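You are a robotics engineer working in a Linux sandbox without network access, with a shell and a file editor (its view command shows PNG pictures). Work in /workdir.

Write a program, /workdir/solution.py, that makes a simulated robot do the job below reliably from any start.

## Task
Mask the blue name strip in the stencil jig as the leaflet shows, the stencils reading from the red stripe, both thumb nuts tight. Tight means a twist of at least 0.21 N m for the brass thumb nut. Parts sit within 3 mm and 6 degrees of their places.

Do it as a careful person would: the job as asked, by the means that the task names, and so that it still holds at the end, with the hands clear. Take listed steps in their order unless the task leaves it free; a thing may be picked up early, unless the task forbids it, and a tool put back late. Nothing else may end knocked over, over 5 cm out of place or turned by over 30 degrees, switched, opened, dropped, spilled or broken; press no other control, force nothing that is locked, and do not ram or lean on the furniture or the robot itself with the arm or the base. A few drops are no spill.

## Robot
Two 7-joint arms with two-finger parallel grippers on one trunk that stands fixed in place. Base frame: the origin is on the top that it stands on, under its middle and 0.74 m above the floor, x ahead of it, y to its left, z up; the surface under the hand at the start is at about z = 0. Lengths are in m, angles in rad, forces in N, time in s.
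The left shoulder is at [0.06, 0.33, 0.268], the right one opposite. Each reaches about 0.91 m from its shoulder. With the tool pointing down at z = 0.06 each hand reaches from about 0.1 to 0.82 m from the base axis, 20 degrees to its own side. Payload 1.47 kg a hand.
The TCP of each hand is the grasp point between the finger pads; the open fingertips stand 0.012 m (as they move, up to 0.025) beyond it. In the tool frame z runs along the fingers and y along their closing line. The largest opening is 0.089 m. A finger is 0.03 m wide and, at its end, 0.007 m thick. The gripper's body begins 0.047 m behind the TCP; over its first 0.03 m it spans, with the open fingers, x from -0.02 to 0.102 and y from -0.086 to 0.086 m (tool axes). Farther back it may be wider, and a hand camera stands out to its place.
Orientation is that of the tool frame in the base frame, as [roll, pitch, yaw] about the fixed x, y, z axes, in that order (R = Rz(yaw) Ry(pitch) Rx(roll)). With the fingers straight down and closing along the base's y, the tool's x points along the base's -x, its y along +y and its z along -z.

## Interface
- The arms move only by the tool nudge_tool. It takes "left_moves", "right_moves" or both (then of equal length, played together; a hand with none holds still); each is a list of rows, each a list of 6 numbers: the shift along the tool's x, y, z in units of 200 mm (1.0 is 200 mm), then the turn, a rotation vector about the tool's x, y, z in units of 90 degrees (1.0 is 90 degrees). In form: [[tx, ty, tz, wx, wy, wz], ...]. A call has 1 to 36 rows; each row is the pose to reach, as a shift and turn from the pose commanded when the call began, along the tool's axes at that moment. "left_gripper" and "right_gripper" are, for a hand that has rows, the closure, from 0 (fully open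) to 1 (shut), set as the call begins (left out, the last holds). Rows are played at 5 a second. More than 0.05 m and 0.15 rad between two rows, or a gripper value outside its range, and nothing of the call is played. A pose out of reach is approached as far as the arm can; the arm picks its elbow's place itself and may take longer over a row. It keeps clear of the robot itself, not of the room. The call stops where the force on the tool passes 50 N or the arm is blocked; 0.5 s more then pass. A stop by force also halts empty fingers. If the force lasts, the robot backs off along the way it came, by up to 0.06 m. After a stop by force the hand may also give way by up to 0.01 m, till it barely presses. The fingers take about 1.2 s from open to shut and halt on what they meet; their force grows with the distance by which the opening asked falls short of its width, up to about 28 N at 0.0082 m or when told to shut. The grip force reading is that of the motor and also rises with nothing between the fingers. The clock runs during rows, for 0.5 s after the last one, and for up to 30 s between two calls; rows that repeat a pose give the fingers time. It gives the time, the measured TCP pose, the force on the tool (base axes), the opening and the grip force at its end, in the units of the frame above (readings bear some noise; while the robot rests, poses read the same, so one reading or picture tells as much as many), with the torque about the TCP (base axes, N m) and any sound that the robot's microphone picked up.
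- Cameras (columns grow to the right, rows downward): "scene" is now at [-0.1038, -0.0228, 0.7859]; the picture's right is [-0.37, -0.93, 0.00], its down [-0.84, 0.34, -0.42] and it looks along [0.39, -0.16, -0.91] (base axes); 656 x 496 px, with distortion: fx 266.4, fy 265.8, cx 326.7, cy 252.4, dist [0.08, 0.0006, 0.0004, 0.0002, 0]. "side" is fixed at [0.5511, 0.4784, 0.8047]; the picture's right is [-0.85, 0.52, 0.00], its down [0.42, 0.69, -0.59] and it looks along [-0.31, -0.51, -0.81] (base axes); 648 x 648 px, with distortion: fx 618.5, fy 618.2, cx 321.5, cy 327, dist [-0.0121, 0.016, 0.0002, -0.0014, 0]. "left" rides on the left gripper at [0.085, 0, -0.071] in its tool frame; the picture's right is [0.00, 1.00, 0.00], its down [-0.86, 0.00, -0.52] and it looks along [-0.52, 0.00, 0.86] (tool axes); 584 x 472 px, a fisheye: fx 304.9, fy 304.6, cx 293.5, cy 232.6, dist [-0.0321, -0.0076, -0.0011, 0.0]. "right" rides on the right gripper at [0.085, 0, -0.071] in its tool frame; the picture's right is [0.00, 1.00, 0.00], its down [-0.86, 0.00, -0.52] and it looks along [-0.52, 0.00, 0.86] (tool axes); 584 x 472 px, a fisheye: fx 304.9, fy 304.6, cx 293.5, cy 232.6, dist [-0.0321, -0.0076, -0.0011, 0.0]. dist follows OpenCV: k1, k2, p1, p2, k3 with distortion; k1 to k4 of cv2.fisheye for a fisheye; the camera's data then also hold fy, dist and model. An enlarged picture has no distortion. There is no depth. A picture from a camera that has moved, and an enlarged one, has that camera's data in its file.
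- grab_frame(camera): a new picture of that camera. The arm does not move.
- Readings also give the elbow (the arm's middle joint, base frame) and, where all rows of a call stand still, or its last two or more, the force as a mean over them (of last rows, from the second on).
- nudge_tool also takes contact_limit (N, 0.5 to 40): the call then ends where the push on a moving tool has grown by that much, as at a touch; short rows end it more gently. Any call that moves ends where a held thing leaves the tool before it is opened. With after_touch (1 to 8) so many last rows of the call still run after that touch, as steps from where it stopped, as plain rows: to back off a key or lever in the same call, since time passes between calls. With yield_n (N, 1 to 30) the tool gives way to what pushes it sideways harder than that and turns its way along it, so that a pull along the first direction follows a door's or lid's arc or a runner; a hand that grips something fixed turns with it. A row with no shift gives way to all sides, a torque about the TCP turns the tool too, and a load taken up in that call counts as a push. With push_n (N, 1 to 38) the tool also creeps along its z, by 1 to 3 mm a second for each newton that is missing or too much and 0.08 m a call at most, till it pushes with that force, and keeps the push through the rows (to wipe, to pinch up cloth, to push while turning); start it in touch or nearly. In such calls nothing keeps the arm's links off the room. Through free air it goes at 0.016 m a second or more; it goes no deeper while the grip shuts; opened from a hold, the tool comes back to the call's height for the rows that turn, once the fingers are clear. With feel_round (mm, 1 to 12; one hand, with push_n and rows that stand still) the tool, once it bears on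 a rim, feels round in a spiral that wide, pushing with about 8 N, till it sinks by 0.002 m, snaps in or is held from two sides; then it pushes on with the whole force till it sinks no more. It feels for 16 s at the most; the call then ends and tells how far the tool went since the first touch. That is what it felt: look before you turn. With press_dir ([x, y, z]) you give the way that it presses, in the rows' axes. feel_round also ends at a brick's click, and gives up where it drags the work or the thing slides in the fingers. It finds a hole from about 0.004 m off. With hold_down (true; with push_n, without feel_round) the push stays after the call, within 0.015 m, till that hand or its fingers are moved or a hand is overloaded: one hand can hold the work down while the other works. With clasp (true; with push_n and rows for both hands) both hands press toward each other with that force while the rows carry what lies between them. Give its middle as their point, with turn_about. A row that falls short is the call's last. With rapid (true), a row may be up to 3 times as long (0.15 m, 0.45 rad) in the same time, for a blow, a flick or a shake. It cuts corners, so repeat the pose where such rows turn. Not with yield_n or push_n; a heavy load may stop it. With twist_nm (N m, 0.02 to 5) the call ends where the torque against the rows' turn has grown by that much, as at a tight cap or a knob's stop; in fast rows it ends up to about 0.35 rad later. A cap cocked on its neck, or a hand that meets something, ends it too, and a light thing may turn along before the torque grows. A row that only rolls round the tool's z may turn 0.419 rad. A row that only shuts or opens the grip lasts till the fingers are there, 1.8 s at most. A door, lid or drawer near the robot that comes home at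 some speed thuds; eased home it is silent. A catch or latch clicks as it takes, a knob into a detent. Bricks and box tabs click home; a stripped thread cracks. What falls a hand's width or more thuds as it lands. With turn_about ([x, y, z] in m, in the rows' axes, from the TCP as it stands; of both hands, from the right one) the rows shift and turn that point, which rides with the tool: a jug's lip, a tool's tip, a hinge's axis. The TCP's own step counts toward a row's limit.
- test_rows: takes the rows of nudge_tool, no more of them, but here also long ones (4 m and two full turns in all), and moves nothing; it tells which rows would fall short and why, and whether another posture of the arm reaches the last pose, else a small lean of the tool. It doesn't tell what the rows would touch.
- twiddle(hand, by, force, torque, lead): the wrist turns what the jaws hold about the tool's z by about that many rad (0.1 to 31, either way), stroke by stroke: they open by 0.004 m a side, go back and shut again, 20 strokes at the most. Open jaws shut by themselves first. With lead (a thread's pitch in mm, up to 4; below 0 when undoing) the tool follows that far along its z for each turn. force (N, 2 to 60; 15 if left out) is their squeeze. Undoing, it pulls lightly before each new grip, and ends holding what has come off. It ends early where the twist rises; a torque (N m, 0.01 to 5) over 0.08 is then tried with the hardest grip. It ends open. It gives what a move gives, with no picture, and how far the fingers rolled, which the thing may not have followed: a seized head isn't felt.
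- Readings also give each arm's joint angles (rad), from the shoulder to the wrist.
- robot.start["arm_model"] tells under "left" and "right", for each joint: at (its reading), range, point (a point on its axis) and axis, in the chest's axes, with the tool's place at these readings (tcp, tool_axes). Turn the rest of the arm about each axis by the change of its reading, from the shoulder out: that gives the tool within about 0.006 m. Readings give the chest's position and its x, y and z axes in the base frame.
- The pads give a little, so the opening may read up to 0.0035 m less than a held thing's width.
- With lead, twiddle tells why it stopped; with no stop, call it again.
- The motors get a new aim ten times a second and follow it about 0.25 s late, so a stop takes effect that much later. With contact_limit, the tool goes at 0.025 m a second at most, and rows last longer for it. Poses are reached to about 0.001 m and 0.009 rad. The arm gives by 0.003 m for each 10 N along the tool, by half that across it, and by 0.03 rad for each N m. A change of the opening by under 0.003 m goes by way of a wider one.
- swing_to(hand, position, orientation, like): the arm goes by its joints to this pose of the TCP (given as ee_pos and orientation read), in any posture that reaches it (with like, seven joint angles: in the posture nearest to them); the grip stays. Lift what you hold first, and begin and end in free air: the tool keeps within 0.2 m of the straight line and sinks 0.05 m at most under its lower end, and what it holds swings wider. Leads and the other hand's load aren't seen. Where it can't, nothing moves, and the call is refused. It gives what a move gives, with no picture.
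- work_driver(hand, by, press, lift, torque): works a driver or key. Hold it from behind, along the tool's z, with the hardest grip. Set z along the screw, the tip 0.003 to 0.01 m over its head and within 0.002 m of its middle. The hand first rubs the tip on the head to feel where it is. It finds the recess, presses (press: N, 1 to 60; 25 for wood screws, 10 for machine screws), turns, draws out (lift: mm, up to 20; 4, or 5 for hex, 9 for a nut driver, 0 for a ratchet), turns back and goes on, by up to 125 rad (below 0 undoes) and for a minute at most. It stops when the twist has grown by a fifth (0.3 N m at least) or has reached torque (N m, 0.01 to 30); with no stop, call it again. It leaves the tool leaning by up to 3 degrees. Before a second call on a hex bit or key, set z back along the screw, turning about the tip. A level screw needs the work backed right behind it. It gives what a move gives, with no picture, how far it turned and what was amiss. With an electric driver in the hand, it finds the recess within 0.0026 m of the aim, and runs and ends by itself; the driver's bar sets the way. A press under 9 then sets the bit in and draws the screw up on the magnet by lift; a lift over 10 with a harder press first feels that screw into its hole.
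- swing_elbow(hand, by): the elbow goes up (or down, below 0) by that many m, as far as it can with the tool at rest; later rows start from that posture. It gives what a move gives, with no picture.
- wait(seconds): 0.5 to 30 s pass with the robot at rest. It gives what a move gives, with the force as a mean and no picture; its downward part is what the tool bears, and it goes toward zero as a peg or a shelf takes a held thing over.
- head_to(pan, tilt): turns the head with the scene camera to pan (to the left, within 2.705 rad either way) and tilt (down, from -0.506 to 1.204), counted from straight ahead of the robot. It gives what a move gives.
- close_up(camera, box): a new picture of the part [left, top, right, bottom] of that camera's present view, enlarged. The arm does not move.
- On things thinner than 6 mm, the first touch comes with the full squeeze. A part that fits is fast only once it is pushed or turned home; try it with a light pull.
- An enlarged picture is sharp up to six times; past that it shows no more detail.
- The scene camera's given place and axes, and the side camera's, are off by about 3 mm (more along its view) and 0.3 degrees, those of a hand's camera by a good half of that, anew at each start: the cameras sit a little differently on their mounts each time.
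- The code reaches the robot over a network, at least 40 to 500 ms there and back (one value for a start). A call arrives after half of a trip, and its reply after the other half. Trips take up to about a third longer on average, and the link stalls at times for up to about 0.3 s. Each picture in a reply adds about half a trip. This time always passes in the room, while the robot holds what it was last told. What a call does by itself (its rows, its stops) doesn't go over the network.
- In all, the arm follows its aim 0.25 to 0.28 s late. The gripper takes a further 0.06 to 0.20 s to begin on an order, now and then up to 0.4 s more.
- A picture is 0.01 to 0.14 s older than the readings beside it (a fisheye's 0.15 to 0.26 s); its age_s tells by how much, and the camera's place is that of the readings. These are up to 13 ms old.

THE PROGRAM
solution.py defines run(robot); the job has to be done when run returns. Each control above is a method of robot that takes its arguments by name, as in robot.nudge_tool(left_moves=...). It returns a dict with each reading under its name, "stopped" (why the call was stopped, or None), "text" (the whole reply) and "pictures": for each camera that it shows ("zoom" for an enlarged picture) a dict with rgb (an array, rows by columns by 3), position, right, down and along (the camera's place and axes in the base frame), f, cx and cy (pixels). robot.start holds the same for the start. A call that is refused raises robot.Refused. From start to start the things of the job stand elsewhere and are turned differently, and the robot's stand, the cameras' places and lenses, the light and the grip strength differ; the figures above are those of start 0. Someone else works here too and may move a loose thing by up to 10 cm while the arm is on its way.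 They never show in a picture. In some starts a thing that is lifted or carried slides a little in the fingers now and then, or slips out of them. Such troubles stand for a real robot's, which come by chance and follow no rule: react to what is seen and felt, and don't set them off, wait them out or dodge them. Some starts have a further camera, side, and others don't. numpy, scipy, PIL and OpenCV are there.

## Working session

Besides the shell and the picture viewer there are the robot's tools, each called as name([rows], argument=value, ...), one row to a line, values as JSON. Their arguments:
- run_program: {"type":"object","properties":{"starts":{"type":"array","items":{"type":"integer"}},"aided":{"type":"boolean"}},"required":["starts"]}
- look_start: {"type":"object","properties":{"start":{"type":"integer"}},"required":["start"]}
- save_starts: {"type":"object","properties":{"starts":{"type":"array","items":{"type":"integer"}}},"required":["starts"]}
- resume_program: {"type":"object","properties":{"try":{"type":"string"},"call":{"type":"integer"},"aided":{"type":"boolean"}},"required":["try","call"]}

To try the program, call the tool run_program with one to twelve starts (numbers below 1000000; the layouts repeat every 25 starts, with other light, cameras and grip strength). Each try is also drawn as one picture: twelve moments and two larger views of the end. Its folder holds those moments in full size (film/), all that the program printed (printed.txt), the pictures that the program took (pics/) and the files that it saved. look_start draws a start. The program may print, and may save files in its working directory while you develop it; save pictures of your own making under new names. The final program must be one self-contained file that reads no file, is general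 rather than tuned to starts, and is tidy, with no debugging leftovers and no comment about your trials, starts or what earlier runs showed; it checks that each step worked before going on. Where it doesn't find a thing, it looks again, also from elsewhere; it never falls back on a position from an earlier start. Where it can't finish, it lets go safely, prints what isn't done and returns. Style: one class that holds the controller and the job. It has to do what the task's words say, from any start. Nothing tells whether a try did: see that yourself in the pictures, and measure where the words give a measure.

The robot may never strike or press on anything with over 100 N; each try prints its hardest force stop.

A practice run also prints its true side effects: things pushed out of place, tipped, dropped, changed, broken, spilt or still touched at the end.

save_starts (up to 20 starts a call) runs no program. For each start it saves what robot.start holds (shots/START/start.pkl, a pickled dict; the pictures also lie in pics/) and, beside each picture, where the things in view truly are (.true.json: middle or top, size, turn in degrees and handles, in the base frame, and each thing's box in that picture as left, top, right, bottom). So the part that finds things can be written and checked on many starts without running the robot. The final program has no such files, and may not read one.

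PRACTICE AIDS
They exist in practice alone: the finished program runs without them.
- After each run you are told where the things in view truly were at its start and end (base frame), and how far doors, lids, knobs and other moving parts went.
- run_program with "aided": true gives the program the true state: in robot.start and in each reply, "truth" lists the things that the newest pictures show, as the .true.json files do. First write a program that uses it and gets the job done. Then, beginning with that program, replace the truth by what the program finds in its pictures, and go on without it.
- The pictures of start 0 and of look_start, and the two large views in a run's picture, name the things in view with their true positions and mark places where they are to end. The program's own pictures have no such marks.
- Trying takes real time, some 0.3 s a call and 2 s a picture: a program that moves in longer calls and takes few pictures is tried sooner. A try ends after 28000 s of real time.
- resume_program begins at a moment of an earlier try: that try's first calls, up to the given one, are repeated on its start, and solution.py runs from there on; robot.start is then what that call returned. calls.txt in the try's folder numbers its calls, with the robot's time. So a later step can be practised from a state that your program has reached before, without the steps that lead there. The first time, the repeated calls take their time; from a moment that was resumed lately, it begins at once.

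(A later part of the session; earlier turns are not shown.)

```bash
cd /workdir && cat src/c_motion.py src/d_pictures.py src/e_fit.py
```

```text
    # ------------------------------------------------------------------ motion

    def tool(self, hand):
        turn = Rotation.from_euler("xyz", self.state[hand + "_orientation"]).as_matrix()
        return self.pose(self.state[hand + "_ee_pos"], turn)

    def joints(self, hand):
        return np.array(self.state[hand + "_joint angles"], float)

    @staticmethod
    def steps(first, second):
        """Postures along the straight way in joint space."""
        count = int(np.abs(second - first) @ (0.6, 0.6, 0.4, 0.4, 0.25, 0.25, 0.15) / 0.03) + 3
        return np.linspace(first, second, count)

    def route(self, hand, goal):
        """Postures through which the arm reaches the goal without touching anything, or None."""
        start, balls, boxes = self.joints(hand), self.carried_balls(hand), self.obstacles()
        ends = np.array([start, goal])
        near_ends = np.minimum(self.clearance(hand, ends, balls, boxes) - 0.002, 0.012)

        def free(first, second):
            way = self.steps(first, second)
            distance = np.abs(way[:, None] - ends).max(2)
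            needed = np.minimum((near_ends + 0.04 * distance).min(1), 0.012)
            return (self.clearance(hand, way, balls, boxes) >= needed).all()

        if free(start, goal):
            return [goal]
        lifted = [self.raised(tool, height) for tool in self.links(hand, ends)[1] for height in (0.05, 0.12, 0.25)]
        above, reached = self.converge(hand, np.array(lifted), np.repeat(ends, 3, 0))
        folded = [(turn, shoulder, 0, elbow, 0, np.pi - shoulder - elbow, wrist)
                  for turn in (start[0], (start[0] + goal[0]) / 2, goal[0], 0.2)
                  for shoulder, elbow in ((-0.9, 2.6), (-0.6, 2.0), (-0.2, 2.3), (-0.35, 0.9), (0.1, 1.8), (0, 1.2))
                  for wrist in (start[6], (start[6] + goal[6]) / 2, goal[6])]
        vias = np.vstack([above[reached], folded])
        nodes = np.vstack([ends, vias[self.clearance(hand, vias, balls, boxes) > 0.012]])
        lengths = np.linalg.norm((nodes[:, None] - nodes) * (1, 1, 1, 1, 0.6, 0.6, 0.4), axis=2) + 0.3
        lengths[0, 1] = lengths[1, 0] = 0
        checked = set()
        for _ in range(400):
            before = dijkstra(lengths, indices=1, return_predecessors=True)[1]
            if before[0] < 0:
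                return None
            path = [0]
            while path[-1] != 1:
                path.append(before[path[-1]])
            for a, b in zip(path, path[1:]):
                if (a, b) not in checked and not free(nodes[a], nodes[b]):
                    lengths[a, b] = lengths[b, a] = 0
                    break
                checked.add((a, b))
            else:
                return list(nodes[path[1:]])
        return None

    def swing(self, hand, goal):
        """Goes straight in joint space, in pieces over which the tool stays near a straight line."""
        way = self.steps(self.joints(hand), goal)
        tools = self.links(hand, way)[1]
        places = tools[:, :3, 3]
        bow = np.linalg.norm(places - np.linspace(places[0], places[-1], len(way)), axis=1).max()
        if bow > 0.14 or places[:, 2].min() < min(places[0, 2], places[-1, 2]) - 0.03:
            return self.swing(hand, way[len(way) // 2]) and self.swing(hand, goal)
        try:
            self.state = self.robot.swing_to(
                hand=hand, position=places[-1].tolist(), like=goal.tolist(),
                orientation=Rotation.from_matrix(tools[-1, :3, :3]).as_euler("xyz").tolist())
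        except self.robot.Refused:
            self.setbacks.append((hand, tools[-1]))
            return False
        if self.state["stopped"] and "held thing" not in self.state["stopped"]:
            self.knocks += 1
            self.setbacks.append((hand, tools[-1]))
        return self.arrived(hand, tools[-1])

    def arrived(self, hand, target):
        """Tells whether the last move reached its target, and notes where the arm now aims."""
        if self.state["stopped"]:
            self.settle(hand)
            return False
        off, askew = np.linalg.norm(self.between(self.tool(hand), target).reshape(2, 3), axis=1)
        self.aim[hand] = target if off < 0.0014 and askew < 0.02 else self.tool(hand)
        if off > 0.004 or askew > 0.04:
            self.setbacks.append((hand, target))
            return False
        return True

    def settle(self, hand):
        """Lets an arm that was stopped come to rest, since it may still be giving way."""
        self.dbg("settle", hand, self.tool(hand))
        self.state = {**self.robot.wait(seconds=0.5), "stopped": self.state["stopped"]}
        self.aim[hand] = self.tool(hand)
        self.dbg("settled", hand, self.tool(hand))

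    def travel(self, hand, goal):
        """Takes the arm to a posture; after a few knocks the room is no longer trusted, and the arms stay."""
        path = self.route(hand, goal) if self.knocks < 3 else None
        return path is not None and all(self.swing(hand, joints) for joints in path)

    def nudge(self, hand, poses, **options):
        """Plays tool poses as rows."""
        units = np.repeat([0.2, np.pi / 2], 3)
        options[hand + "_moves"] = [(self.between(self.aim[hand], pose) / units).tolist() for pose in poses]
        self.state = self.robot.nudge_tool(**options)
        return self.arrived(hand, poses[-1])

    def glide(self, hand, target, stride=0.025, **options):
        """Moves the tool along a straight line; false where a touch or the arm's reach ended the move."""
        whole = self.between(self.aim[hand], target)
        count = int(max(np.linalg.norm(whole[:3]) / stride, np.linalg.norm(whole[3:]) / 0.1)) + 1
        poses = [self.aim[hand] @ self.pose(*np.split(whole * (i + 1) / count, 2)) for i in range(count)]
        return all(self.nudge(hand, poses[i:i + 36], **options) for i in range(0, count, 36))

    def set_opening(self, hand, width):
        closure = float(np.clip(1 - width / OPENING, 0, 1))
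        self.nudge(hand, [self.aim[hand]] * 2, **{hand + "_gripper": closure})

    def withdraw(self, hand):
        """Draws a hand that is far out straight back and a little up, ready to stop at a touch."""
        excess = self.aim[hand][0, 3] - 0.45
        if excess > 0.04:
            self.glide(hand, self.pose((-excess, 0, 0.3 * excess)) @ self.aim[hand], contact_limit=10)

    def make_way(self, hand):
        """Parks the other arm."""
        other = HANDS[hand == "left"]
        return np.abs(self.joints(other) - PARKED).max() < 0.1 or self.travel(other, PARKED)

    def free_postures(self, hand, tools, balls, boxes):
        """For each tool pose the best posture that touches nothing once the other arm is parked, and its cost."""
        joints, cost = self.postures(hand, tools)
        found = np.isfinite(cost)
        if found.any():
            gap = self.clearance(hand, joints[found], balls, boxes, PARKED)
            limbs = self.clearance(hand, joints[found], PALM, boxes, PARKED)
            cost[found] += np.where(gap > 0.0005, 40 * np.maximum(0, 0.025 - limbs), np.inf)
        for pose in [pose for which, pose in self.setbacks if which == hand]:
            offset = np.linalg.inv(pose) @ tools
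            alike = np.trace(offset[:, :3, :3], axis1=1, axis2=2) > 1 + 2 * np.cos(0.4)
            cost[alike & (np.linalg.norm(offset[:, :3, 3], axis=1) < 0.1)] += 1.5
        best = np.arange(len(cost)), cost.argmin(1)
        return joints[best], cost[best]

    def effort(self, hand, joints):
        return 0.15 * np.abs(joints - self.joints(hand)).max(-1)

    # ------------------------------------------------------------------ pictures

    def view(self, camera, picture):
        """A picture with its camera's data, ready for use."""
        axes = Rotation.from_matrix(np.array([picture["right"], picture["down"], picture["along"]]).T).as_matrix()
        rgb = cv2.GaussianBlur(np.asarray(picture["rgb"], np.float32), (0, 0), 0.7)
        k, reach = picture.get("dist"), np.tan(ANGLES)
        if picture.get("model") == "fisheye":
            reach = ANGLES * (1 + k[0] * ANGLES ** 2 + k[1] * ANGLES ** 4 + k[2] * ANGLES ** 6)
        elif k is not None:
            reach = np.maximum.accumulate(reach * (1 + k[0] * reach ** 2 + k[1] * reach ** 4))
        return {"camera": camera, "given": self.pose(picture["position"], axes), "rgb": rgb, "reach": reach,
                "focal": np.array([picture["f"], picture.get("fy", picture["f"])]),
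                "centre": np.array([picture["cx"], picture["cy"]]), "size": np.array(rgb.shape[1::-1]),
                "round": picture.get("model") == "fisheye", "opening": self.state.get(camera + "_grip_width")}

    def eye(self, view):
        """The pose of the camera that took a view."""
        return view["given"] @ self.mount.get(view["camera"], np.eye(4))

    def project(self, view, points):
        local = self.apply(np.linalg.inv(self.eye(view)), points)
        radius = np.hypot(local[..., 0], local[..., 1]) + 1e-9
        reach = np.interp(np.arctan2(radius, local[..., 2]), ANGLES, view["reach"])
        return local[..., :2] * (reach / radius)[..., None] * view["focal"] + view["centre"]

    def rays(self, view, spots):
        flat = (np.asarray(spots, float) - view["centre"]) / view["focal"]
        reach = np.linalg.norm(flat, axis=-1, keepdims=True) + 1e-9
        angle = np.interp(reach, view["reach"], ANGLES)
        return np.concatenate([flat / reach * np.sin(angle), np.cos(angle)], -1) @ self.eye(view)[:3, :3].T

    def ground(self, view, spots, height):
        """Where the lines of sight through some spots of a picture meet a level plane."""
        rays, eye = self.rays(view, spots), self.eye(view)[:3, 3]
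        return eye + rays * ((height - eye[2]) / np.minimum(rays[..., 2:], -0.01))

    @staticmethod
    def colours(view, spots):
        spots = spots.astype(np.float32)
        return cv2.remap(view["rgb"], spots[..., 0], spots[..., 1], cv2.INTER_LINEAR, borderMode=cv2.BORDER_REPLICATE)

    @staticmethod
    def cue(kind, rgb):
        """How much colours look like those of a kind of part; glare counts toward brass."""
        glare = np.clip((rgb[..., :2].min(-1) - 235) / 15, 0, 1) if kind == "nut" else 0
        return np.log(rgb + 10) @ np.array(CUES[kind], np.float32) + glare

    def in_sight(self, view, points):
        """Whether points lie within a picture and are not behind the gripper that carries its camera."""
        spots = self.project(view, points)
        seen = ((spots > 3) & (spots < view["size"] - 4)).all(-1)
        if view["camera"] in HANDS:
            eye = self.eye(view)
            tool = view["given"] @ np.linalg.inv(self.pose(CAMERA_PLACE, CAMERA_AXES))
            gap, tip = view["opening"] / 2, self.fingertip(view["opening"])
            boxes = [(-0.03, 0.03, -0.1, 0.1, -0.12, -0.045)]
            for side in (1, -1):
                boxes += [(-0.016, 0.016, *sorted(side * np.array([gap + 0.0005, gap + 0.014])), -0.05, tip + 0.001),
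                          (-0.02, 0.02, *sorted(side * np.array([gap + 0.004, gap + 0.045])), -0.08, tip - 0.034)]
            solids = self.solids([(self.rectangle(*box[:4]), *box[4:]) for box in boxes])
            seen &= ~self.blocked(solids, tool, points, eye[:3, 3])
            if view["round"]:
                seen &= np.linalg.norm(spots - view["centre"], axis=-1) < 0.97 * view["focal"][0]
        return seen

    def photo(self, camera):
        time.sleep(0.3)
        return self.view(camera, self.robot.grab_frame(camera=camera)["pictures"][camera])

    def zoom(self, camera, points):
        """An enlarged picture of the part of a hand camera's view that holds these points."""
        whole = self.view(camera, self.robot.start["pictures"][camera])
        whole["given"] = self.tool(camera) @ self.pose(CAMERA_PLACE, CAMERA_AXES)
        spots = self.project(whole, points)
        side = np.ptp(spots, axis=0).max() + 12
        if side > 330:
            return self.photo(camera)
        side = max(side, 90)
        corner = np.clip((spots.min(0) + spots.max(0) - side) / 2, 0, whole["size"] - side - 1)
        time.sleep(0.3)
        reply = self.robot.close_up(camera=camera, box=[int(v) for v in (*corner, *(corner + side))])
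        return self.view(camera, reply["pictures"]["zoom"])

    def look_at(self, point, distance, hands=HANDS, yaws=None):
        """Brings a hand's camera to where it sees a point from above; returns that hand, or None."""
        yaws = np.arange(12) * np.pi / 6 if yaws is None else yaws
        boxes, choices = self.obstacles(), []
        for penalty, lean, slant in ((0, 0.25, 0.2), (0.3, 0, 0.45), (1.0, -0.25, 0.7), (0.8, 0.54, -0.15)):
            sight = np.array([-np.sin(slant + lean), 0, np.cos(slant + lean)])
            line = CAMERA_PLACE + np.arange(0.03, distance - 0.07, 0.02)[:, None] * sight
            balls = np.vstack([self.gripper_balls(OPENING) + (0, 0, 0, 0.015), np.c_[line, np.full(len(line), 0.02)]])
            back = self.pose(-CAMERA_PLACE - distance * sight)
            tools = [self.pointing_down(point, yaw, lean) @ back for yaw in yaws]
            for hand in hands:
                joints, cost = self.free_postures(hand, tools, balls, boxes)
                cost = cost + penalty + self.effort(hand, joints)
                choices += [(c, hand, q) for c, q in zip(cost, joints) if np.isfinite(c)]
        for _, hand, joints in sorted(choices, key=lambda choice: choice[0])[:4]:
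            if self.make_way(hand) and self.travel(hand, joints):
                if self.state[hand + "_grip_width"] < OPENING - 0.005:
                    self.set_opening(hand, OPENING)
                return hand
        return None

    # ------------------------------------------------------------------ shapes and their edges

    @staticmethod
    def rectangle(x0, x1, y0, y1):
        return np.array([(x0, y0), (x1, y0), (x1, y1), (x0, y1)], float)

    @staticmethod
    def polygon(x, radius, corners=16):
        angles = (np.arange(corners) + 0.5) * 2 * np.pi / corners
        return np.c_[x + radius * np.cos(angles), radius * np.sin(angles)]

    @staticmethod
    def solids(prisms):
        """The bounding planes of convex prisms (outline, bottom, top), and where each prism's planes begin."""
        planes = []
        for outline, bottom, top in prisms:
            sides = np.roll(outline, -1, 0) - outline
            normals = sides[:, ::-1] * (1, -1) / np.linalg.norm(sides, axis=1)[:, None]
            walls = np.c_[normals, np.zeros(len(sides)), (normals * outline).sum(1)]
            planes.append(np.vstack([walls, (0, 0, 1, top), (0, 0, -1, -bottom)]))
        return np.vstack(planes), np.cumsum([0] + [len(group) for group in planes[:-1]])

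    def blocked(self, solids, pose, points, eye, beyond=0.0):
        """Whether the lines of sight to points, carried on by a share beyond them, pass through solids."""
        planes, starts = solids
        inverse = np.linalg.inv(pose)
        here = self.apply(inverse, points) @ planes[:, :3].T - planes[:, 3] + 0.0002
        slope = self.apply(inverse, eye) @ planes[:, :3].T - planes[:, 3] + 0.0002 - here
        crossing = -here / np.where(np.abs(slope) < 1e-9, 1e-9, slope)
        enter = np.maximum.reduceat(np.where(slope <= -1e-9, crossing, -beyond), starts, -1)
        leave = np.minimum.reduceat(np.where(slope > -1e-9, crossing, 1), starts, -1)
        return (enter < leave).any(-1)

    def model(self, kind, prisms, spacing, holes=(), body=None):
        """Points along the edges of prisms (outline, bottom, top, weight) and round the mouths of their holes."""
        rows = []

        def add(first, second, normal, other, weight):
            length = np.linalg.norm(np.subtract(second, first))
            count = int(length / spacing) + 1
            weight *= min(1.0, 1.5 * length / count / spacing, np.sqrt(12 / count))
            for share in (np.arange(count) + 0.5) / count:
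                rows.append([*(np.array(first) * (1 - share) + np.array(second) * share),
                             *np.subtract(second, first) / length, *normal, *other, weight])

        up = np.array([0, 0, 1.0])
        for outline, bottom, top, weight in [*prisms, *[(ring[::-1], None, z, w) for ring, z, w in holes]]:
            ahead = np.roll(outline, -1, 0)
            normals = np.cross(np.c_[ahead - outline, np.zeros(len(outline))], up)
            normals /= np.linalg.norm(normals, axis=1)[:, None]
            for i, (a, b) in enumerate(zip(outline, ahead)):
                add((*a, top), (*b, top), normals[i], up * (np.sign(top) if bottom is None else 1), weight)
                if bottom is not None and top - bottom > 0.001:
                    add((*a, bottom), (*b, bottom), normals[i], -up, 0.4 * weight)
                    add((*a, bottom), (*a, top), normals[i], normals[i - 1], 0.4 * weight)
        rows = np.array(rows)
        return {"kind": kind, "points": rows[:, :3], "along": rows[:, 3:6], "normals": rows[:, 6:12].reshape(-1, 2, 3),
                "weight": rows[:, 12], "solids": self.solids([prism[:3] for prism in body or prisms]),
                "bodies": [np.array([(*xy, z) for xy in prism[0] for z in prism[1:3]]) for prism in body or prisms]}

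    def build_models(self):
        box, ring = self.rectangle, self.polygon
        stencil = [(box(-0.0195, 0.0195, -0.0265, 0.0265), 0.007, 0.01, 1),
                   (box(-0.0145, 0.0145, 0.0226, 0.0263), -0.0095, 0.007, 0.25),
                   (box(-0.0145, 0.0145, -0.0263, -0.0226), -0.0095, 0.007, 0.25)]
        bars = [box(-x, x, -y, y) + middle[:2] for middle, (x, y, _) in BARS]
        stripe = (box(-0.1403, 0.1403, -0.052, -0.044), 0.0208, 0.0211, 1)
        jig = [stripe, (box(-0.1693, 0.1693, -0.0544, 0.0544), 0.009, 0.0208, 0.6)]
        for x in (-1, 1):
            jig += [(box(0.1245 * x - 0.0037, 0.1245 * x + 0.0037, -0.0192, 0.0192), 0.0208, 0.028, 1),
                    (ring(STUD_X * x, 0.011), 0.0208, 0.0427, 2)]
        models = {
            "stripe": self.model("stripe", [stripe], 0.004),
            "jig": self.model("stripe", jig, 0.005),
            "strip": self.model("strip", [(box(-0.1193, 0.1193, -0.0214, 0.0214), -0.0095, 0.0095, 1)], 0.005),
            "stencil": self.model("stencil", stencil, 0.003),
            "frame": self.model("frame", [(box(-0.1644, 0.1644, -0.0398, 0.0398), -0.005, 0.005, 1)], 0.006,
                                [(box(-0.1167, 0.1167, -0.019, 0.019), 0.005, 1), (ring(STUD_X, 0.005, 8), 0.005, 2),
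                                 (ring(-STUD_X, 0.005, 8), 0.005, 2)], [(bar, -0.005, 0.005) for bar in bars]),
            "nut": self.model("nut", [(ring(0, 0.0146, 12), -0.0035, 0.0085, 1), (ring(0, 0.009), -0.0085, -0.003, 1)],
                              0.002, [(ring(0, 0.0045, 12), 0.0085, 0.6), (ring(0, 0.0045, 12), -0.0085, 0.6)])}
        models["hub"] = self.model("nut", [], 0.002, [(ring(0, 0.009), -0.0085, 1)], [(ring(0, 0.009), -0.0085, 0)])
        for name, rings in GLYPHS.items():
            holes = [(np.array(outline) / 1000, 0.01, 1) for outline in rings]
            models[name] = self.model("stencil", stencil, 0.003, holes)
            models[name + " glyph"] = self.model("stencil", [], 0.002, holes, stencil)
        return models

    def edge_offsets(self, view, model, pose, radius, by_colour):
        """For the visible points of a model: how far across its edge the nearest edge of the picture lies.

        By colour, only the outline is used, and only steps away from the part's own colour count.
        Returns the points, the directions across, the offsets, the size of a pixel there and the weights.
        """
        eye = self.eye(view)[:3, 3]
        points, normals = self.apply(pose, model["points"]), model["normals"] @ pose[:3, :3].T
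        sight = (eye - points) / np.linalg.norm(eye - points, axis=1)[:, None]
        across = np.cross(model["along"] @ pose[:3, :3].T, sight)
        length = np.linalg.norm(across, axis=1)
        across *= (np.sign((across * normals.sum(1)).sum(1)) / (length + 1e-9))[:, None]
        facing = (normals * sight[:, None]).sum(2)
        use = (facing.max(1) > 0.03) & (length > 0.25)
        use &= (facing.min(1) < 0) | ((normals[:, 0] * normals[:, 1]).sum(1) < 0.5)
        use[use] = self.in_sight(view, points[use]) & ~self.blocked(model["solids"], pose, points[use], eye)
        if by_colour:
            use[use] = ~self.blocked(model["solids"], pose, points[use] + 0.0002 * across[use], eye, 1.0)
        points, across, weight = points[use], across[use], model["weight"][use]
        if len(points) < 8:
            return points, across, np.full(len(points), np.nan), np.ones(len(points)), weight
        spots = self.project(view, points)
        drift = (self.project(view, points + 1e-4 * across) - spots) / 1e-4
        pixel = 1 / (np.linalg.norm(drift, axis=1) + 1e-6)
        offsets = np.arange(-12, 13) * np.maximum(radius / 10, 0.6 * pixel)[:, None]
        profile = self.colours(view, spots[:, None] + offsets[..., None] * drift[:, None])
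        if by_colour:
            cue = self.cue(model["kind"], profile)
            step, least = cue[:, :-2] - cue[:, 2:], 0.04
        else:
            step = np.linalg.norm(profile[:, :-2] - profile[:, 2:], axis=2)
            step, least = step / (profile.mean((1, 2))[:, None] + 25), 0.035
        before, peak, after = step[:, :-2], step[:, 1:-1], step[:, 2:]
        offsets = offsets[:, 2:-2]
        nearness = np.exp(-0.5 * (offsets / np.maximum(0.7 * radius, 1.2 * pixel)[:, None]) ** 2)
        merit = np.where((peak >= before) & (peak > after) & (peak > least), np.abs(peak) ** 0.7 * nearness, 0)
        best = np.arange(len(points)), merit.argmax(1)
        shift = 0.5 * (before - after)[best] / np.minimum((before - 2 * peak + after)[best], -1e-9)
        found = offsets[best] + shift * (offsets[:, 1] - offsets[:, 0])
        return points, across, np.where(merit[best] > 0, found, np.nan), pixel, weight

    @staticmethod
    def leverage(frame, points, across):
        """How the edges' offsets answer to shifts and turns in a frame's axes."""
        return np.c_[across @ frame[:3, :3], np.cross(points - frame[:3, 3], across) @ frame[:3, :3]]

    @staticmethod
    def solve(lever, edges, radius, spread, strayed):
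        """The step that best takes up the edges' offsets, leaving out missing edges and playing down far ones."""
        offsets, pixel, weight = edges[2:]
        noise, stiffness = np.hypot(0.4 * pixel, 0.12 * radius), 1 / np.array(spread, float) ** 2
        step = np.zeros(len(stiffness))
        for _ in range(4):
            trust = 0.3 * weight / noise ** 2 / (1 + ((offsets - lever @ step) / (2 * noise)) ** 2) ** 1.5
            weighted = lever.T * np.nan_to_num(trust)
            step = np.linalg.solve(weighted @ lever + np.diag(stiffness),
                                   weighted @ np.nan_to_num(offsets) - stiffness * strayed)
        return step

    def refine(self, view, model, pose, spread, coarse=(), fine=(), axes=None):
        """Moves a model onto a picture's edges, first by colour and then by all edges, for each search radius.

        The spread tells how far it may stray, in shifts and turns of the given axes or else of its own.
        """
        first = frame = self.pose(pose[:3, 3], pose[:3, :3] if axes is None else axes)
        for by_colour, radius in [(True, r) for r in coarse] + [(False, r) for r in fine]:
            edges = self.edge_offsets(view, model, frame @ np.linalg.inv(first) @ pose, radius, by_colour)
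            step = self.solve(self.leverage(frame, *edges[:2]), edges, radius, spread, self.between(first, frame))
            frame = frame @ self.pose(step[:3], step[3:])
        return frame @ np.linalg.inv(first) @ pose

    def agreement(self, view, model, pose):
        """The share of a model's visible edges that a picture bears out."""
        _, _, offsets, pixel, weight = self.edge_offsets(view, model, pose, 0.0005, False)
        good = np.nan_to_num(np.exp(-0.5 * (offsets / np.hypot(0.7 * pixel, 0.0002)) ** 2))
        return good @ weight / (weight.sum() + 0.02 * model["weight"].sum())

    def confirm(self, view, model, pose):
        """Fits a model close to a pose, shifting it level; returns how well the picture agrees, and the fit."""
        fits = [self.refine(view, model, self.pose((x, y, 0)) @ pose, LEVEL, fine=FINE, axes=np.eye(3))
                for x, y in [(0, 0), *itertools.product((-0.0013, 0.0013), repeat=2)]]
        return max([(self.agreement(view, model, fit), fit) for fit in fits], key=lambda result: result[0])
```

```bash
cd /workdir && cat src/f_find.py
```

```text
    # ------------------------------------------------------------------ finding things

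    def chart(self, view, kind, middle, reach, cell, plain=False):
        """A level map round a place that tells, from 0 to 1, how far each cell stands out in a kind's colour.

        A plain map, for a thing that its colour doesn't set off, tells how smooth the picture is.
        """
        line = np.arange(-reach, reach, cell)
        points = middle + np.dstack([*np.meshgrid(line, line), np.zeros((len(line), len(line)))])
        seen, colours = self.in_sight(view, points), self.colours(view, self.project(view, points))
        eye = self.eye(view)[:3, 3]
        if kind != "stripe":
            centre, (x, y, z), lean = ROOM[2]
            leaflet = self.solids([(self.rectangle(-x, x, -y, y), -z, z)])
            seen &= ~self.blocked(leaflet, self.jig @ self.pose(centre, (lean, 0, 0)), points, eye)
            seen &= (np.abs(self.apply(np.linalg.inv(self.jig), points)[..., :2] - (0, -0.05)) < (0.68, 0.42)).all(2)
            seen &= points[..., 0] > -0.03
        for arm in self.arms.values():
            column = self.solids([(self.polygon(0, 0.068, 10), -0.1, 0.02), (self.polygon(0, 0.05, 6), 0, 0.32)])
            seen[seen] = ~self.blocked(column, self.pose(arm["foot"]), points[seen], eye)
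        values = np.ones(seen.shape)
        if kind != "frame":
            cue = self.cue(kind, colours)
            usual = np.median(cue[seen]) if seen.any() else 0
            cue = np.where(seen, np.maximum(cue, usual - 0.2) if kind in SMALL else cue, usual).astype(np.float32)
            cue = cv2.morphologyEx(cue, cv2.MORPH_TOPHAT, np.ones((int(0.031 / cell) * 2 + 1,) * 2, np.uint8))
            values = np.clip(1.25 * cue - 0.25, 0, 1) * seen
        if plain:
            steps = cv2.morphologyEx(np.log(colours + 10), cv2.MORPH_GRADIENT, np.ones((3, 3), np.uint8))
            values = np.where(seen, values * np.exp(-steps.max(2) / 0.2), 0.6)
        return {"points": points, "cell": cell, "eye": eye, "plain": plain, "values": values.astype(np.float32)}

    def shadow(self, chart, kind, pose):
        """The cells of a chart that a thing covers, as the chart's camera sees it."""
        mask, corner, eye = np.zeros(chart["values"].shape, np.uint8), chart["points"][0, 0], chart["eye"]
        for body in self.models[kind]["bodies"]:
            sight = self.apply(pose, body) - eye
            cells = (eye + sight * (corner[2] - eye[2]) / np.minimum(sight[:, 2:], -0.01) - corner) / chart["cell"]
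            cv2.fillConvexPoly(mask, cv2.convexHull((16 * cells[:, :2]).astype(np.int32)), 1, shift=4)
        return mask

    def stamp(self, chart, kind, pose):
        """Weights that set the cells under a thing against those just round it."""
        covered = self.shadow(chart, kind, pose)
        inside = cv2.erode(covered, cv2.getStructuringElement(cv2.MORPH_CROSS, (3, 3)))
        border = cv2.dilate(covered, cv2.getStructuringElement(cv2.MORPH_ELLIPSE, (7, 7))) - covered
        if chart["plain"]:
            inside, border = cv2.erode(inside, np.ones((3, 3), np.uint8)), covered - inside
        return (inside / max(inside.sum(), 1) - border / max(border.sum(), 1)).astype(np.float32)

    def search(self, chart, kind, poses):
        """Slides a thing over a chart in each of these poses; gives (score, pose) for each one's best place."""
        found = []
        for pose in poses:
            stamp = self.stamp(chart, kind, pose)
            x, y, width, height = cv2.boundingRect((stamp != 0).astype(np.uint8))
            scores = cv2.matchTemplate(chart["values"], stamp[y:y + height, x:x + width], cv2.TM_CCORR)
            _, score, _, (column, row) = cv2.minMaxLoc(scores)
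            found.append((score, self.pose(chart["cell"] * np.array([column - x, row - y, 0])) @ pose))
        return sorted(found, key=lambda match: -match[0])

    def find_stripe(self, views):
        """The jig's rough pose from its red stripe, which faces the robot, and the score of that match."""
        middle = np.array([0.35, -0.2, 0.021])
        charts = [self.chart(view, "stripe", middle, 0.7, 0.003) for view in views]
        chart = {**charts[0], "values": np.max([chart["values"] for chart in charts], 0)}
        score, jig = self.search(chart, "stripe", [self.pose(middle * (1, 1, 0), (0, 0, -yaw))
                                                   for yaw in np.arange(90) * np.pi / 90])[0]
        return jig, score

    def adjust(self, views):
        """Fits the jig's place, and how the hand cameras sit on their mounts, to views of the empty jig."""
        first = self.jig
        spread = (0.01, 0.01, 1e-5, 1e-5, 1e-5, 0.03) + (0.0015, 0.0015, 0.003, 0.002, 0.002, 0.002) * 2
        stages = [("stripe", radius) for radius in (0.01, 0.01, 0.005, 0.003, 0.002)]
        for name, radius in stages + [("jig", radius) for radius in (0.002, 0.0015, 0.001, 0.001, 0.0005, 0.0005)]:
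            found = [self.edge_offsets(view, self.models[name], self.jig, radius, name == "stripe") for view in views]
            lever = np.vstack([np.hstack([self.leverage(self.jig, *edges[:2])] + [
                -self.leverage(self.eye(view), *edges[:2]) * (view["camera"] == hand) for hand in HANDS])
                for view, edges in zip(views, found)])
            strayed = np.concatenate([self.between(first, self.jig)]
                                     + [self.between(np.eye(4), self.mount[hand]) for hand in HANDS])
            edges = [np.concatenate(column) for column in zip(*found)]
            steps = self.solve(lever, edges, radius, spread, strayed).reshape(3, 2, 3)
            self.jig = self.jig @ self.pose(*steps[0])
            self.mount = {hand: self.mount[hand] @ self.pose(*step) for hand, step in zip(HANDS, steps[1:])}

    def corners(self, kind, pose, margin=0.0):
        return self.apply(pose, np.array(list(itertools.product((-1, 1), repeat=3))) * np.add(HALF[kind], margin))

    def floor(self, points):
        """The height of what lies under some points: the table, the board, the jig or what is seated in it."""
        inverse = np.linalg.inv(self.jig)
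        local = self.apply(inverse, points)[..., :2]
        bodies = [middle + np.outer((-1, 1), half) for middle, half, _ in (ROOM[1], ROOM[7])]
        bodies += [self.apply(inverse @ part["pose"], body) for part in self.seated
                   for body in self.models[part["kind"]]["bodies"]]
        return np.max([((local > body.min(0)[:2]) & (local < body.max(0)[:2])).all(-1) * body[:, 2].max()
                       for body in bodies], 0)

    def seated_stencils(self):
        return [part for part in self.seated if part["kind"] == "stencil"]

    def on_jig(self, part):
        return self.floor(part["pose"][:3, 3]) > BOARD_TOP + 0.001

    def read_glyph(self, view, part):
        """Names a stencil by its cut-out, and turns its frame so that the glyph stands upright in it."""
        readings = []
        for name, yaw in itertools.product(GLYPHS, (0, np.pi)):
            glyph, pose = self.models[name + " glyph"], part["pose"] @ self.pose(turn=(0, 0, yaw))
            pose = self.refine(view, glyph, pose, (0.0003,) * 3 + (0.01,) * 3, fine=(0.001,))
            readings.append((self.agreement(view, glyph, pose), name, pose))
        merit, name, pose = max(readings, key=lambda reading: reading[0])
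        rival = max(other for other, other_name, _ in readings if other_name != name)
        if merit < max(0.55, rival + 0.12):
            return part
        pose = self.refine(view, self.models[name], pose, LOOSE, fine=(0.001, 0.0005, 0.0005))
        return {**part, "name": name, "pose": pose}

    def read_hub(self, view, nut):
        """Tells which face of a nut is turned to the camera by whether the rim of its hub shows."""
        sight = self.eye(view)[:3, 3] - nut["pose"][:3, 3]
        if abs(nut["pose"][:3, 2] @ sight) < 0.45 * np.linalg.norm(sight):
            return nut
        flipped = self.refine(view, self.models["nut"], nut["pose"] @ self.pose((0, 0, 2 * RIM_Z), (np.pi, 0, 0)),
                              LOOSE, fine=FINE)
        poses = sorted([nut["pose"], self.landed(view, "nut", flipped)], key=lambda pose: -pose[:3, 2] @ sight)
        hub = self.refine(view, self.models["hub"], poses[1], (0.0005,) * 3 + (0.01,) * 3, fine=FINE[1:])
        return {**nut, "pose": poses[int(self.agreement(view, self.models["hub"], hub) > 0.62)]}

    def afloat(self, kind, pose):
        """How far a part in this pose would hover over what lies under it."""
        points = self.apply(pose, np.vstack(self.models[kind]["bodies"]))
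        return (points[:, 2] - self.floor(points if kind != "nut" else pose[:3, 3])).min()

    def landed(self, view, kind, pose):
        """A part's pose, moved along the line of sight till it rests on what lies under it."""
        sight = pose[:3, 3] - self.eye(view)[:3, 3]
        return self.pose(-self.afloat(kind, pose) * sight / sight[2]) @ pose

    def recognise(self, view, kinds, place, reach, others, guesses=()):
        """The part of one of these kinds, and not one of the others, that best explains a view round a place.

        On the seated stencils a nut's colour is masked by theirs; it is then told by its edges, and only close by.
        """
        long = kinds[0] not in SMALL
        masked = kinds == ("nut",) and any(np.linalg.norm(part["pose"][:2, 3] - place[:2]) < 0.03
                                           for part in self.seated_stencils())
        charts = {kind: self.chart(view, kind, place, 0.043 if masked else reach, 0.003 if long else 0.0012,
                                   masked or kind == "frame") for kind in kinds}
        for stencil in self.seated_stencils() if "nut" in kinds and not masked else ():
            charts["nut"]["values"][self.shadow(charts["nut"], "stencil", stencil["pose"]) > 0] = 0
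        yaws = np.linspace(0, np.pi, 45 if long else 18, endpoint=False)
        matches = [(*self.search(charts[kind], kind, [self.pose(place, (0, 0, yaw)) @ self.pose(turn=(*tilt, 0))
                                                      for yaw in yaws])[0], kind)
                   for kind in kinds for tilt in ATTITUDES[kind]]
        matches = sorted(matches, key=lambda match: -match[0])
        starts = [(pose, kind) for score, pose, kind in matches[:10] if score > max(0.2, matches[0][0] - 0.2)]
        starts = [(pose, kind, LOOSE) for pose, kind in starts + [(pose, kinds[0]) for pose in guesses]]
        # A long part's distance is hard to tell, so it is also tried lying flat on what is under it.
        starts += [(self.landed(view, kind, self.pose(pose[:3, 3], (0, 0, np.arctan2(pose[1, 0], pose[0, 0])))),
                    kind, LEVEL) for pose, kind, _ in starts if long and pose[2, 2] > 0.99]
        parts = []
        for pose, kind, spread in starts:
            coarse, fine = RADII[kind]
            pose = self.refine(view, self.models[kind], pose, spread, *(((), coarse + fine) if masked else RADII[kind]))
            if not long and any(np.linalg.norm(pose[:3, 3] - other["pose"][:3, 3]) < 0.015
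                                for other in others if other["kind"] in SMALL):
                continue
            edges = self.agreement(view, self.models[kind], pose)
            area = np.vdot(self.stamp(charts[kind], kind, pose), charts[kind]["values"])
            gap = self.afloat(kind, pose)
            if kind == "nut" and abs(gap) < 0.08 * np.linalg.norm(pose[:3, 3] - self.eye(view)[:3, 3]):
                # A nut's rim is too soft to tell its distance by; what it lies on tells that.
                pose, gap = self.landed(view, kind, pose), 0
            merit = edges + 0.7 * area - (50 if long else 10) * min(abs(gap), 0.004 if long else 0.01)
            merit -= 0.04 * min(1.0, 2 * np.arccos(pose[2, 2] * 0.9999))
            parts.append({"kind": kind, "name": None if kind == "stencil" else kind, "pose": pose, "edges": edges,
                          "area": area, "merit": merit})
        part = max(parts, key=lambda part: part["merit"], default=None)
        if part is None or part["edges"] < 0.55 or part["area"] < 0.15:
            return None
        if part["kind"] == "nut":
            return self.note_stud(self.read_hub(view, part))
        return self.read_glyph(view, part) if part["kind"] == "stencil" else part

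    def note_stud(self, nut):
        """Marks a nut that stands on a stud; it may be screwed on, and is taken to be halfway down the thread."""
        for x in (-STUD_X, STUD_X):
            place = self.apply(self.jig, (x, 0, SEAT_Z["nut"] + THREAD_LENGTH / 2))
            offset = nut["pose"][:3, 3] - place
            if np.hypot(*offset[:2]) < 0.009 and abs(offset[2]) < 0.02 and nut["pose"][2, 2] > 0.93:
                return {**nut, "pose": self.pose(place), "on stud": True}
        return {**nut, "on stud": False}

    def inspect(self, hand, part):
        """Takes a close look at a part from where the hand is, and notes what it shows; false if it isn't there."""
        kind, pose = part["kind"], part["pose"]
        view = self.zoom(hand, self.corners(kind, pose, 0.018))
        others = [other for other in self.loose + self.seated if other is not part]
        found = self.recognise(view, (kind,), pose[:3, 3], HALF[kind][0] + 0.045, others, [pose])
        part.update(found or {})
        return found is not None

    def scan(self, hand, known, enough):
        """Adds to the known parts those that a hand's camera shows well enough; returns the spots left in doubt."""
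        view = self.photo(hand)
        middle = np.array([*self.eye(view)[:2, 3], 0.018])
        for kind in sorted(set(self.missing(known)) - set(SMALL)):
            part = self.recognise(view, (kind,), middle, 0.5, known)
            if part is not None and self.inspect(hand, part):
                known.append(part)
        chart = self.chart(view, "nut", middle, 0.45, 0.003)
        on_jig = self.floor(chart["points"]) > BOARD_TOP + 0.001
        yellow = np.where(on_jig, self.chart(view, "stencil", middle, 0.45, 0.003)["values"], chart["values"])
        doubtful = []
        for _ in range(14):
            for part in known:
                if part["kind"] in SMALL:
                    yellow[cv2.dilate(self.shadow(chart, part["kind"], part["pose"]), np.ones((5, 5))) > 0] = 0
            _, peak, _, (column, row) = cv2.minMaxLoc(cv2.GaussianBlur(yellow, (0, 0), 3))
            if peak < 0.16:
                break
            cv2.circle(yellow, (column, row), 8, 0, -1)
            spot = chart["points"][row, column]
            height = self.floor(spot) + 0.012 + 0.012 * on_jig[row, column]
            spot = chart["eye"] + (spot - chart["eye"]) * (chart["eye"][2] - height) / (chart["eye"][2] - spot[2])
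            close = self.zoom(hand, self.corners("nut", self.pose(spot), (0.04, 0.04, 0)))
            part = self.recognise(close, SMALL, spot, 0.07, known)
            if part is None or part["edges"] + part["area"] < enough:
                doubtful.append(spot)
            elif all(np.linalg.norm(part["pose"][:3, 3] - other["pose"][:3, 3]) > 0.02
                     for other in known if other["kind"] in SMALL):
                known.append(part)
        return doubtful

    def scan_stencils(self, hand, known):
        """Adds to the known parts a nut that lies on the seated stencils, where it hides some of a cut-out."""
        for stencil in self.seated_stencils():
            above = self.raised(stencil["pose"], HALF["stencil"][2] + HALF["nut"][2])
            view = self.zoom(hand, self.corners("nut", above, (0.03, 0.03, 0)))
            if self.confirm(view, self.models[stencil["name"] + " glyph"], stencil["pose"])[0] < 0.85:
                nut = self.recognise(view, ("nut",), above[:3, 3], 0.043, known)
                if nut is not None:
                    known.append(nut)
                    return

    def missing(self, known):
        return Counter(step[0] for step in STEPS) - Counter(part["kind"] for part in known)

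    def survey(self, likely=()):
        """Finds the parts that aren't known, looking from as many places as that takes."""
        known, doubtful = self.seated + self.loose, []
        places = [(spot, 0.4) for spot in likely] + [(self.apply(self.jig, (x, y, 0)), 0.5) for x, y in LOOKOUTS]
        for _ in range(len(places) + 4):
            doubtful = [spot for spot in doubtful
                        if all(np.linalg.norm(spot - part["pose"][:3, 3]) > 0.04 for part in known)]
            if not self.missing(known) or not places + doubtful:
                break
            place, distance = places.pop(0) if places else (doubtful.pop(0), 0.22)
            hand = self.look_at(place, distance)
            if hand is None:
                continue
            doubtful += self.scan(hand, known, 1.4 if distance > 0.3 else 1.1)
            if self.missing(known)["nut"] and np.linalg.norm(place[:2] - self.jig[:2, 3]) < 0.27:
                self.scan_stencils(hand, known)
        self.loose = known[len(self.seated):]

    def find_jig(self):
        """Finds the jig in the first pictures, or else by looking round, and measures it from close by."""
        views = [self.view(camera, picture) for camera, picture in self.robot.start["pictures"].items()]
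        for hand in HANDS:
            self.withdraw(hand)
        for y in (None, -0.1, 0.2, -0.45):
            if y is not None:
                hand = self.look_at((0.3, y, 0.1), 0.4)
                views = [self.photo("scene"), *([self.photo(hand)] if hand else [])]
            self.jig, score = self.find_stripe(views)
            rough = self.raised(self.jig, 0.09)[:3, 3]
            hand = self.look_at(rough, 0.38) if score > 0.3 else None
            if hand is not None:
                self.jig, score = self.find_stripe([self.photo(hand)])
                agreed = np.linalg.norm(self.jig[:2, 3] - rough[:2]) < 0.025
                if (agreed or score > 0.5) and self.calibrate():
                    return True
            self.jig, self.mount = None, {hand: np.eye(4) for hand in HANDS}
        return False

    def calibrate(self):
        """Measures the jig and the hand cameras by looking at the jig from three sides with each hand."""
        views, heading = [], np.arctan2(self.jig[1, 1], self.jig[0, 1])
        middle = self.apply(self.jig, (0, 0, 0.02))
        outline = self.apply(self.jig, self.models["jig"]["bodies"][1] * (1.05, 1.2, 1))
        for hand in sorted(HANDS, key=lambda hand: -self.tool(hand)[0, 3]):
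            for yaws in ((0, 0.3, -0.3), (1.57, -1.57, 1.2, -1.2), (3.14, 2.8, -2.8, 2.5, -2.5, 2.1, -2.1)):
                if any(self.look_at(middle, distance, [hand], heading + np.array(yaws)) for distance in (0.32, 0.24)):
                    views.append(self.zoom(hand, outline))
        if len(views) < 2:
            return False
        self.adjust(views)
        return np.median([self.agreement(view, self.models["jig"], self.jig) for view in views]) > 0.55
```

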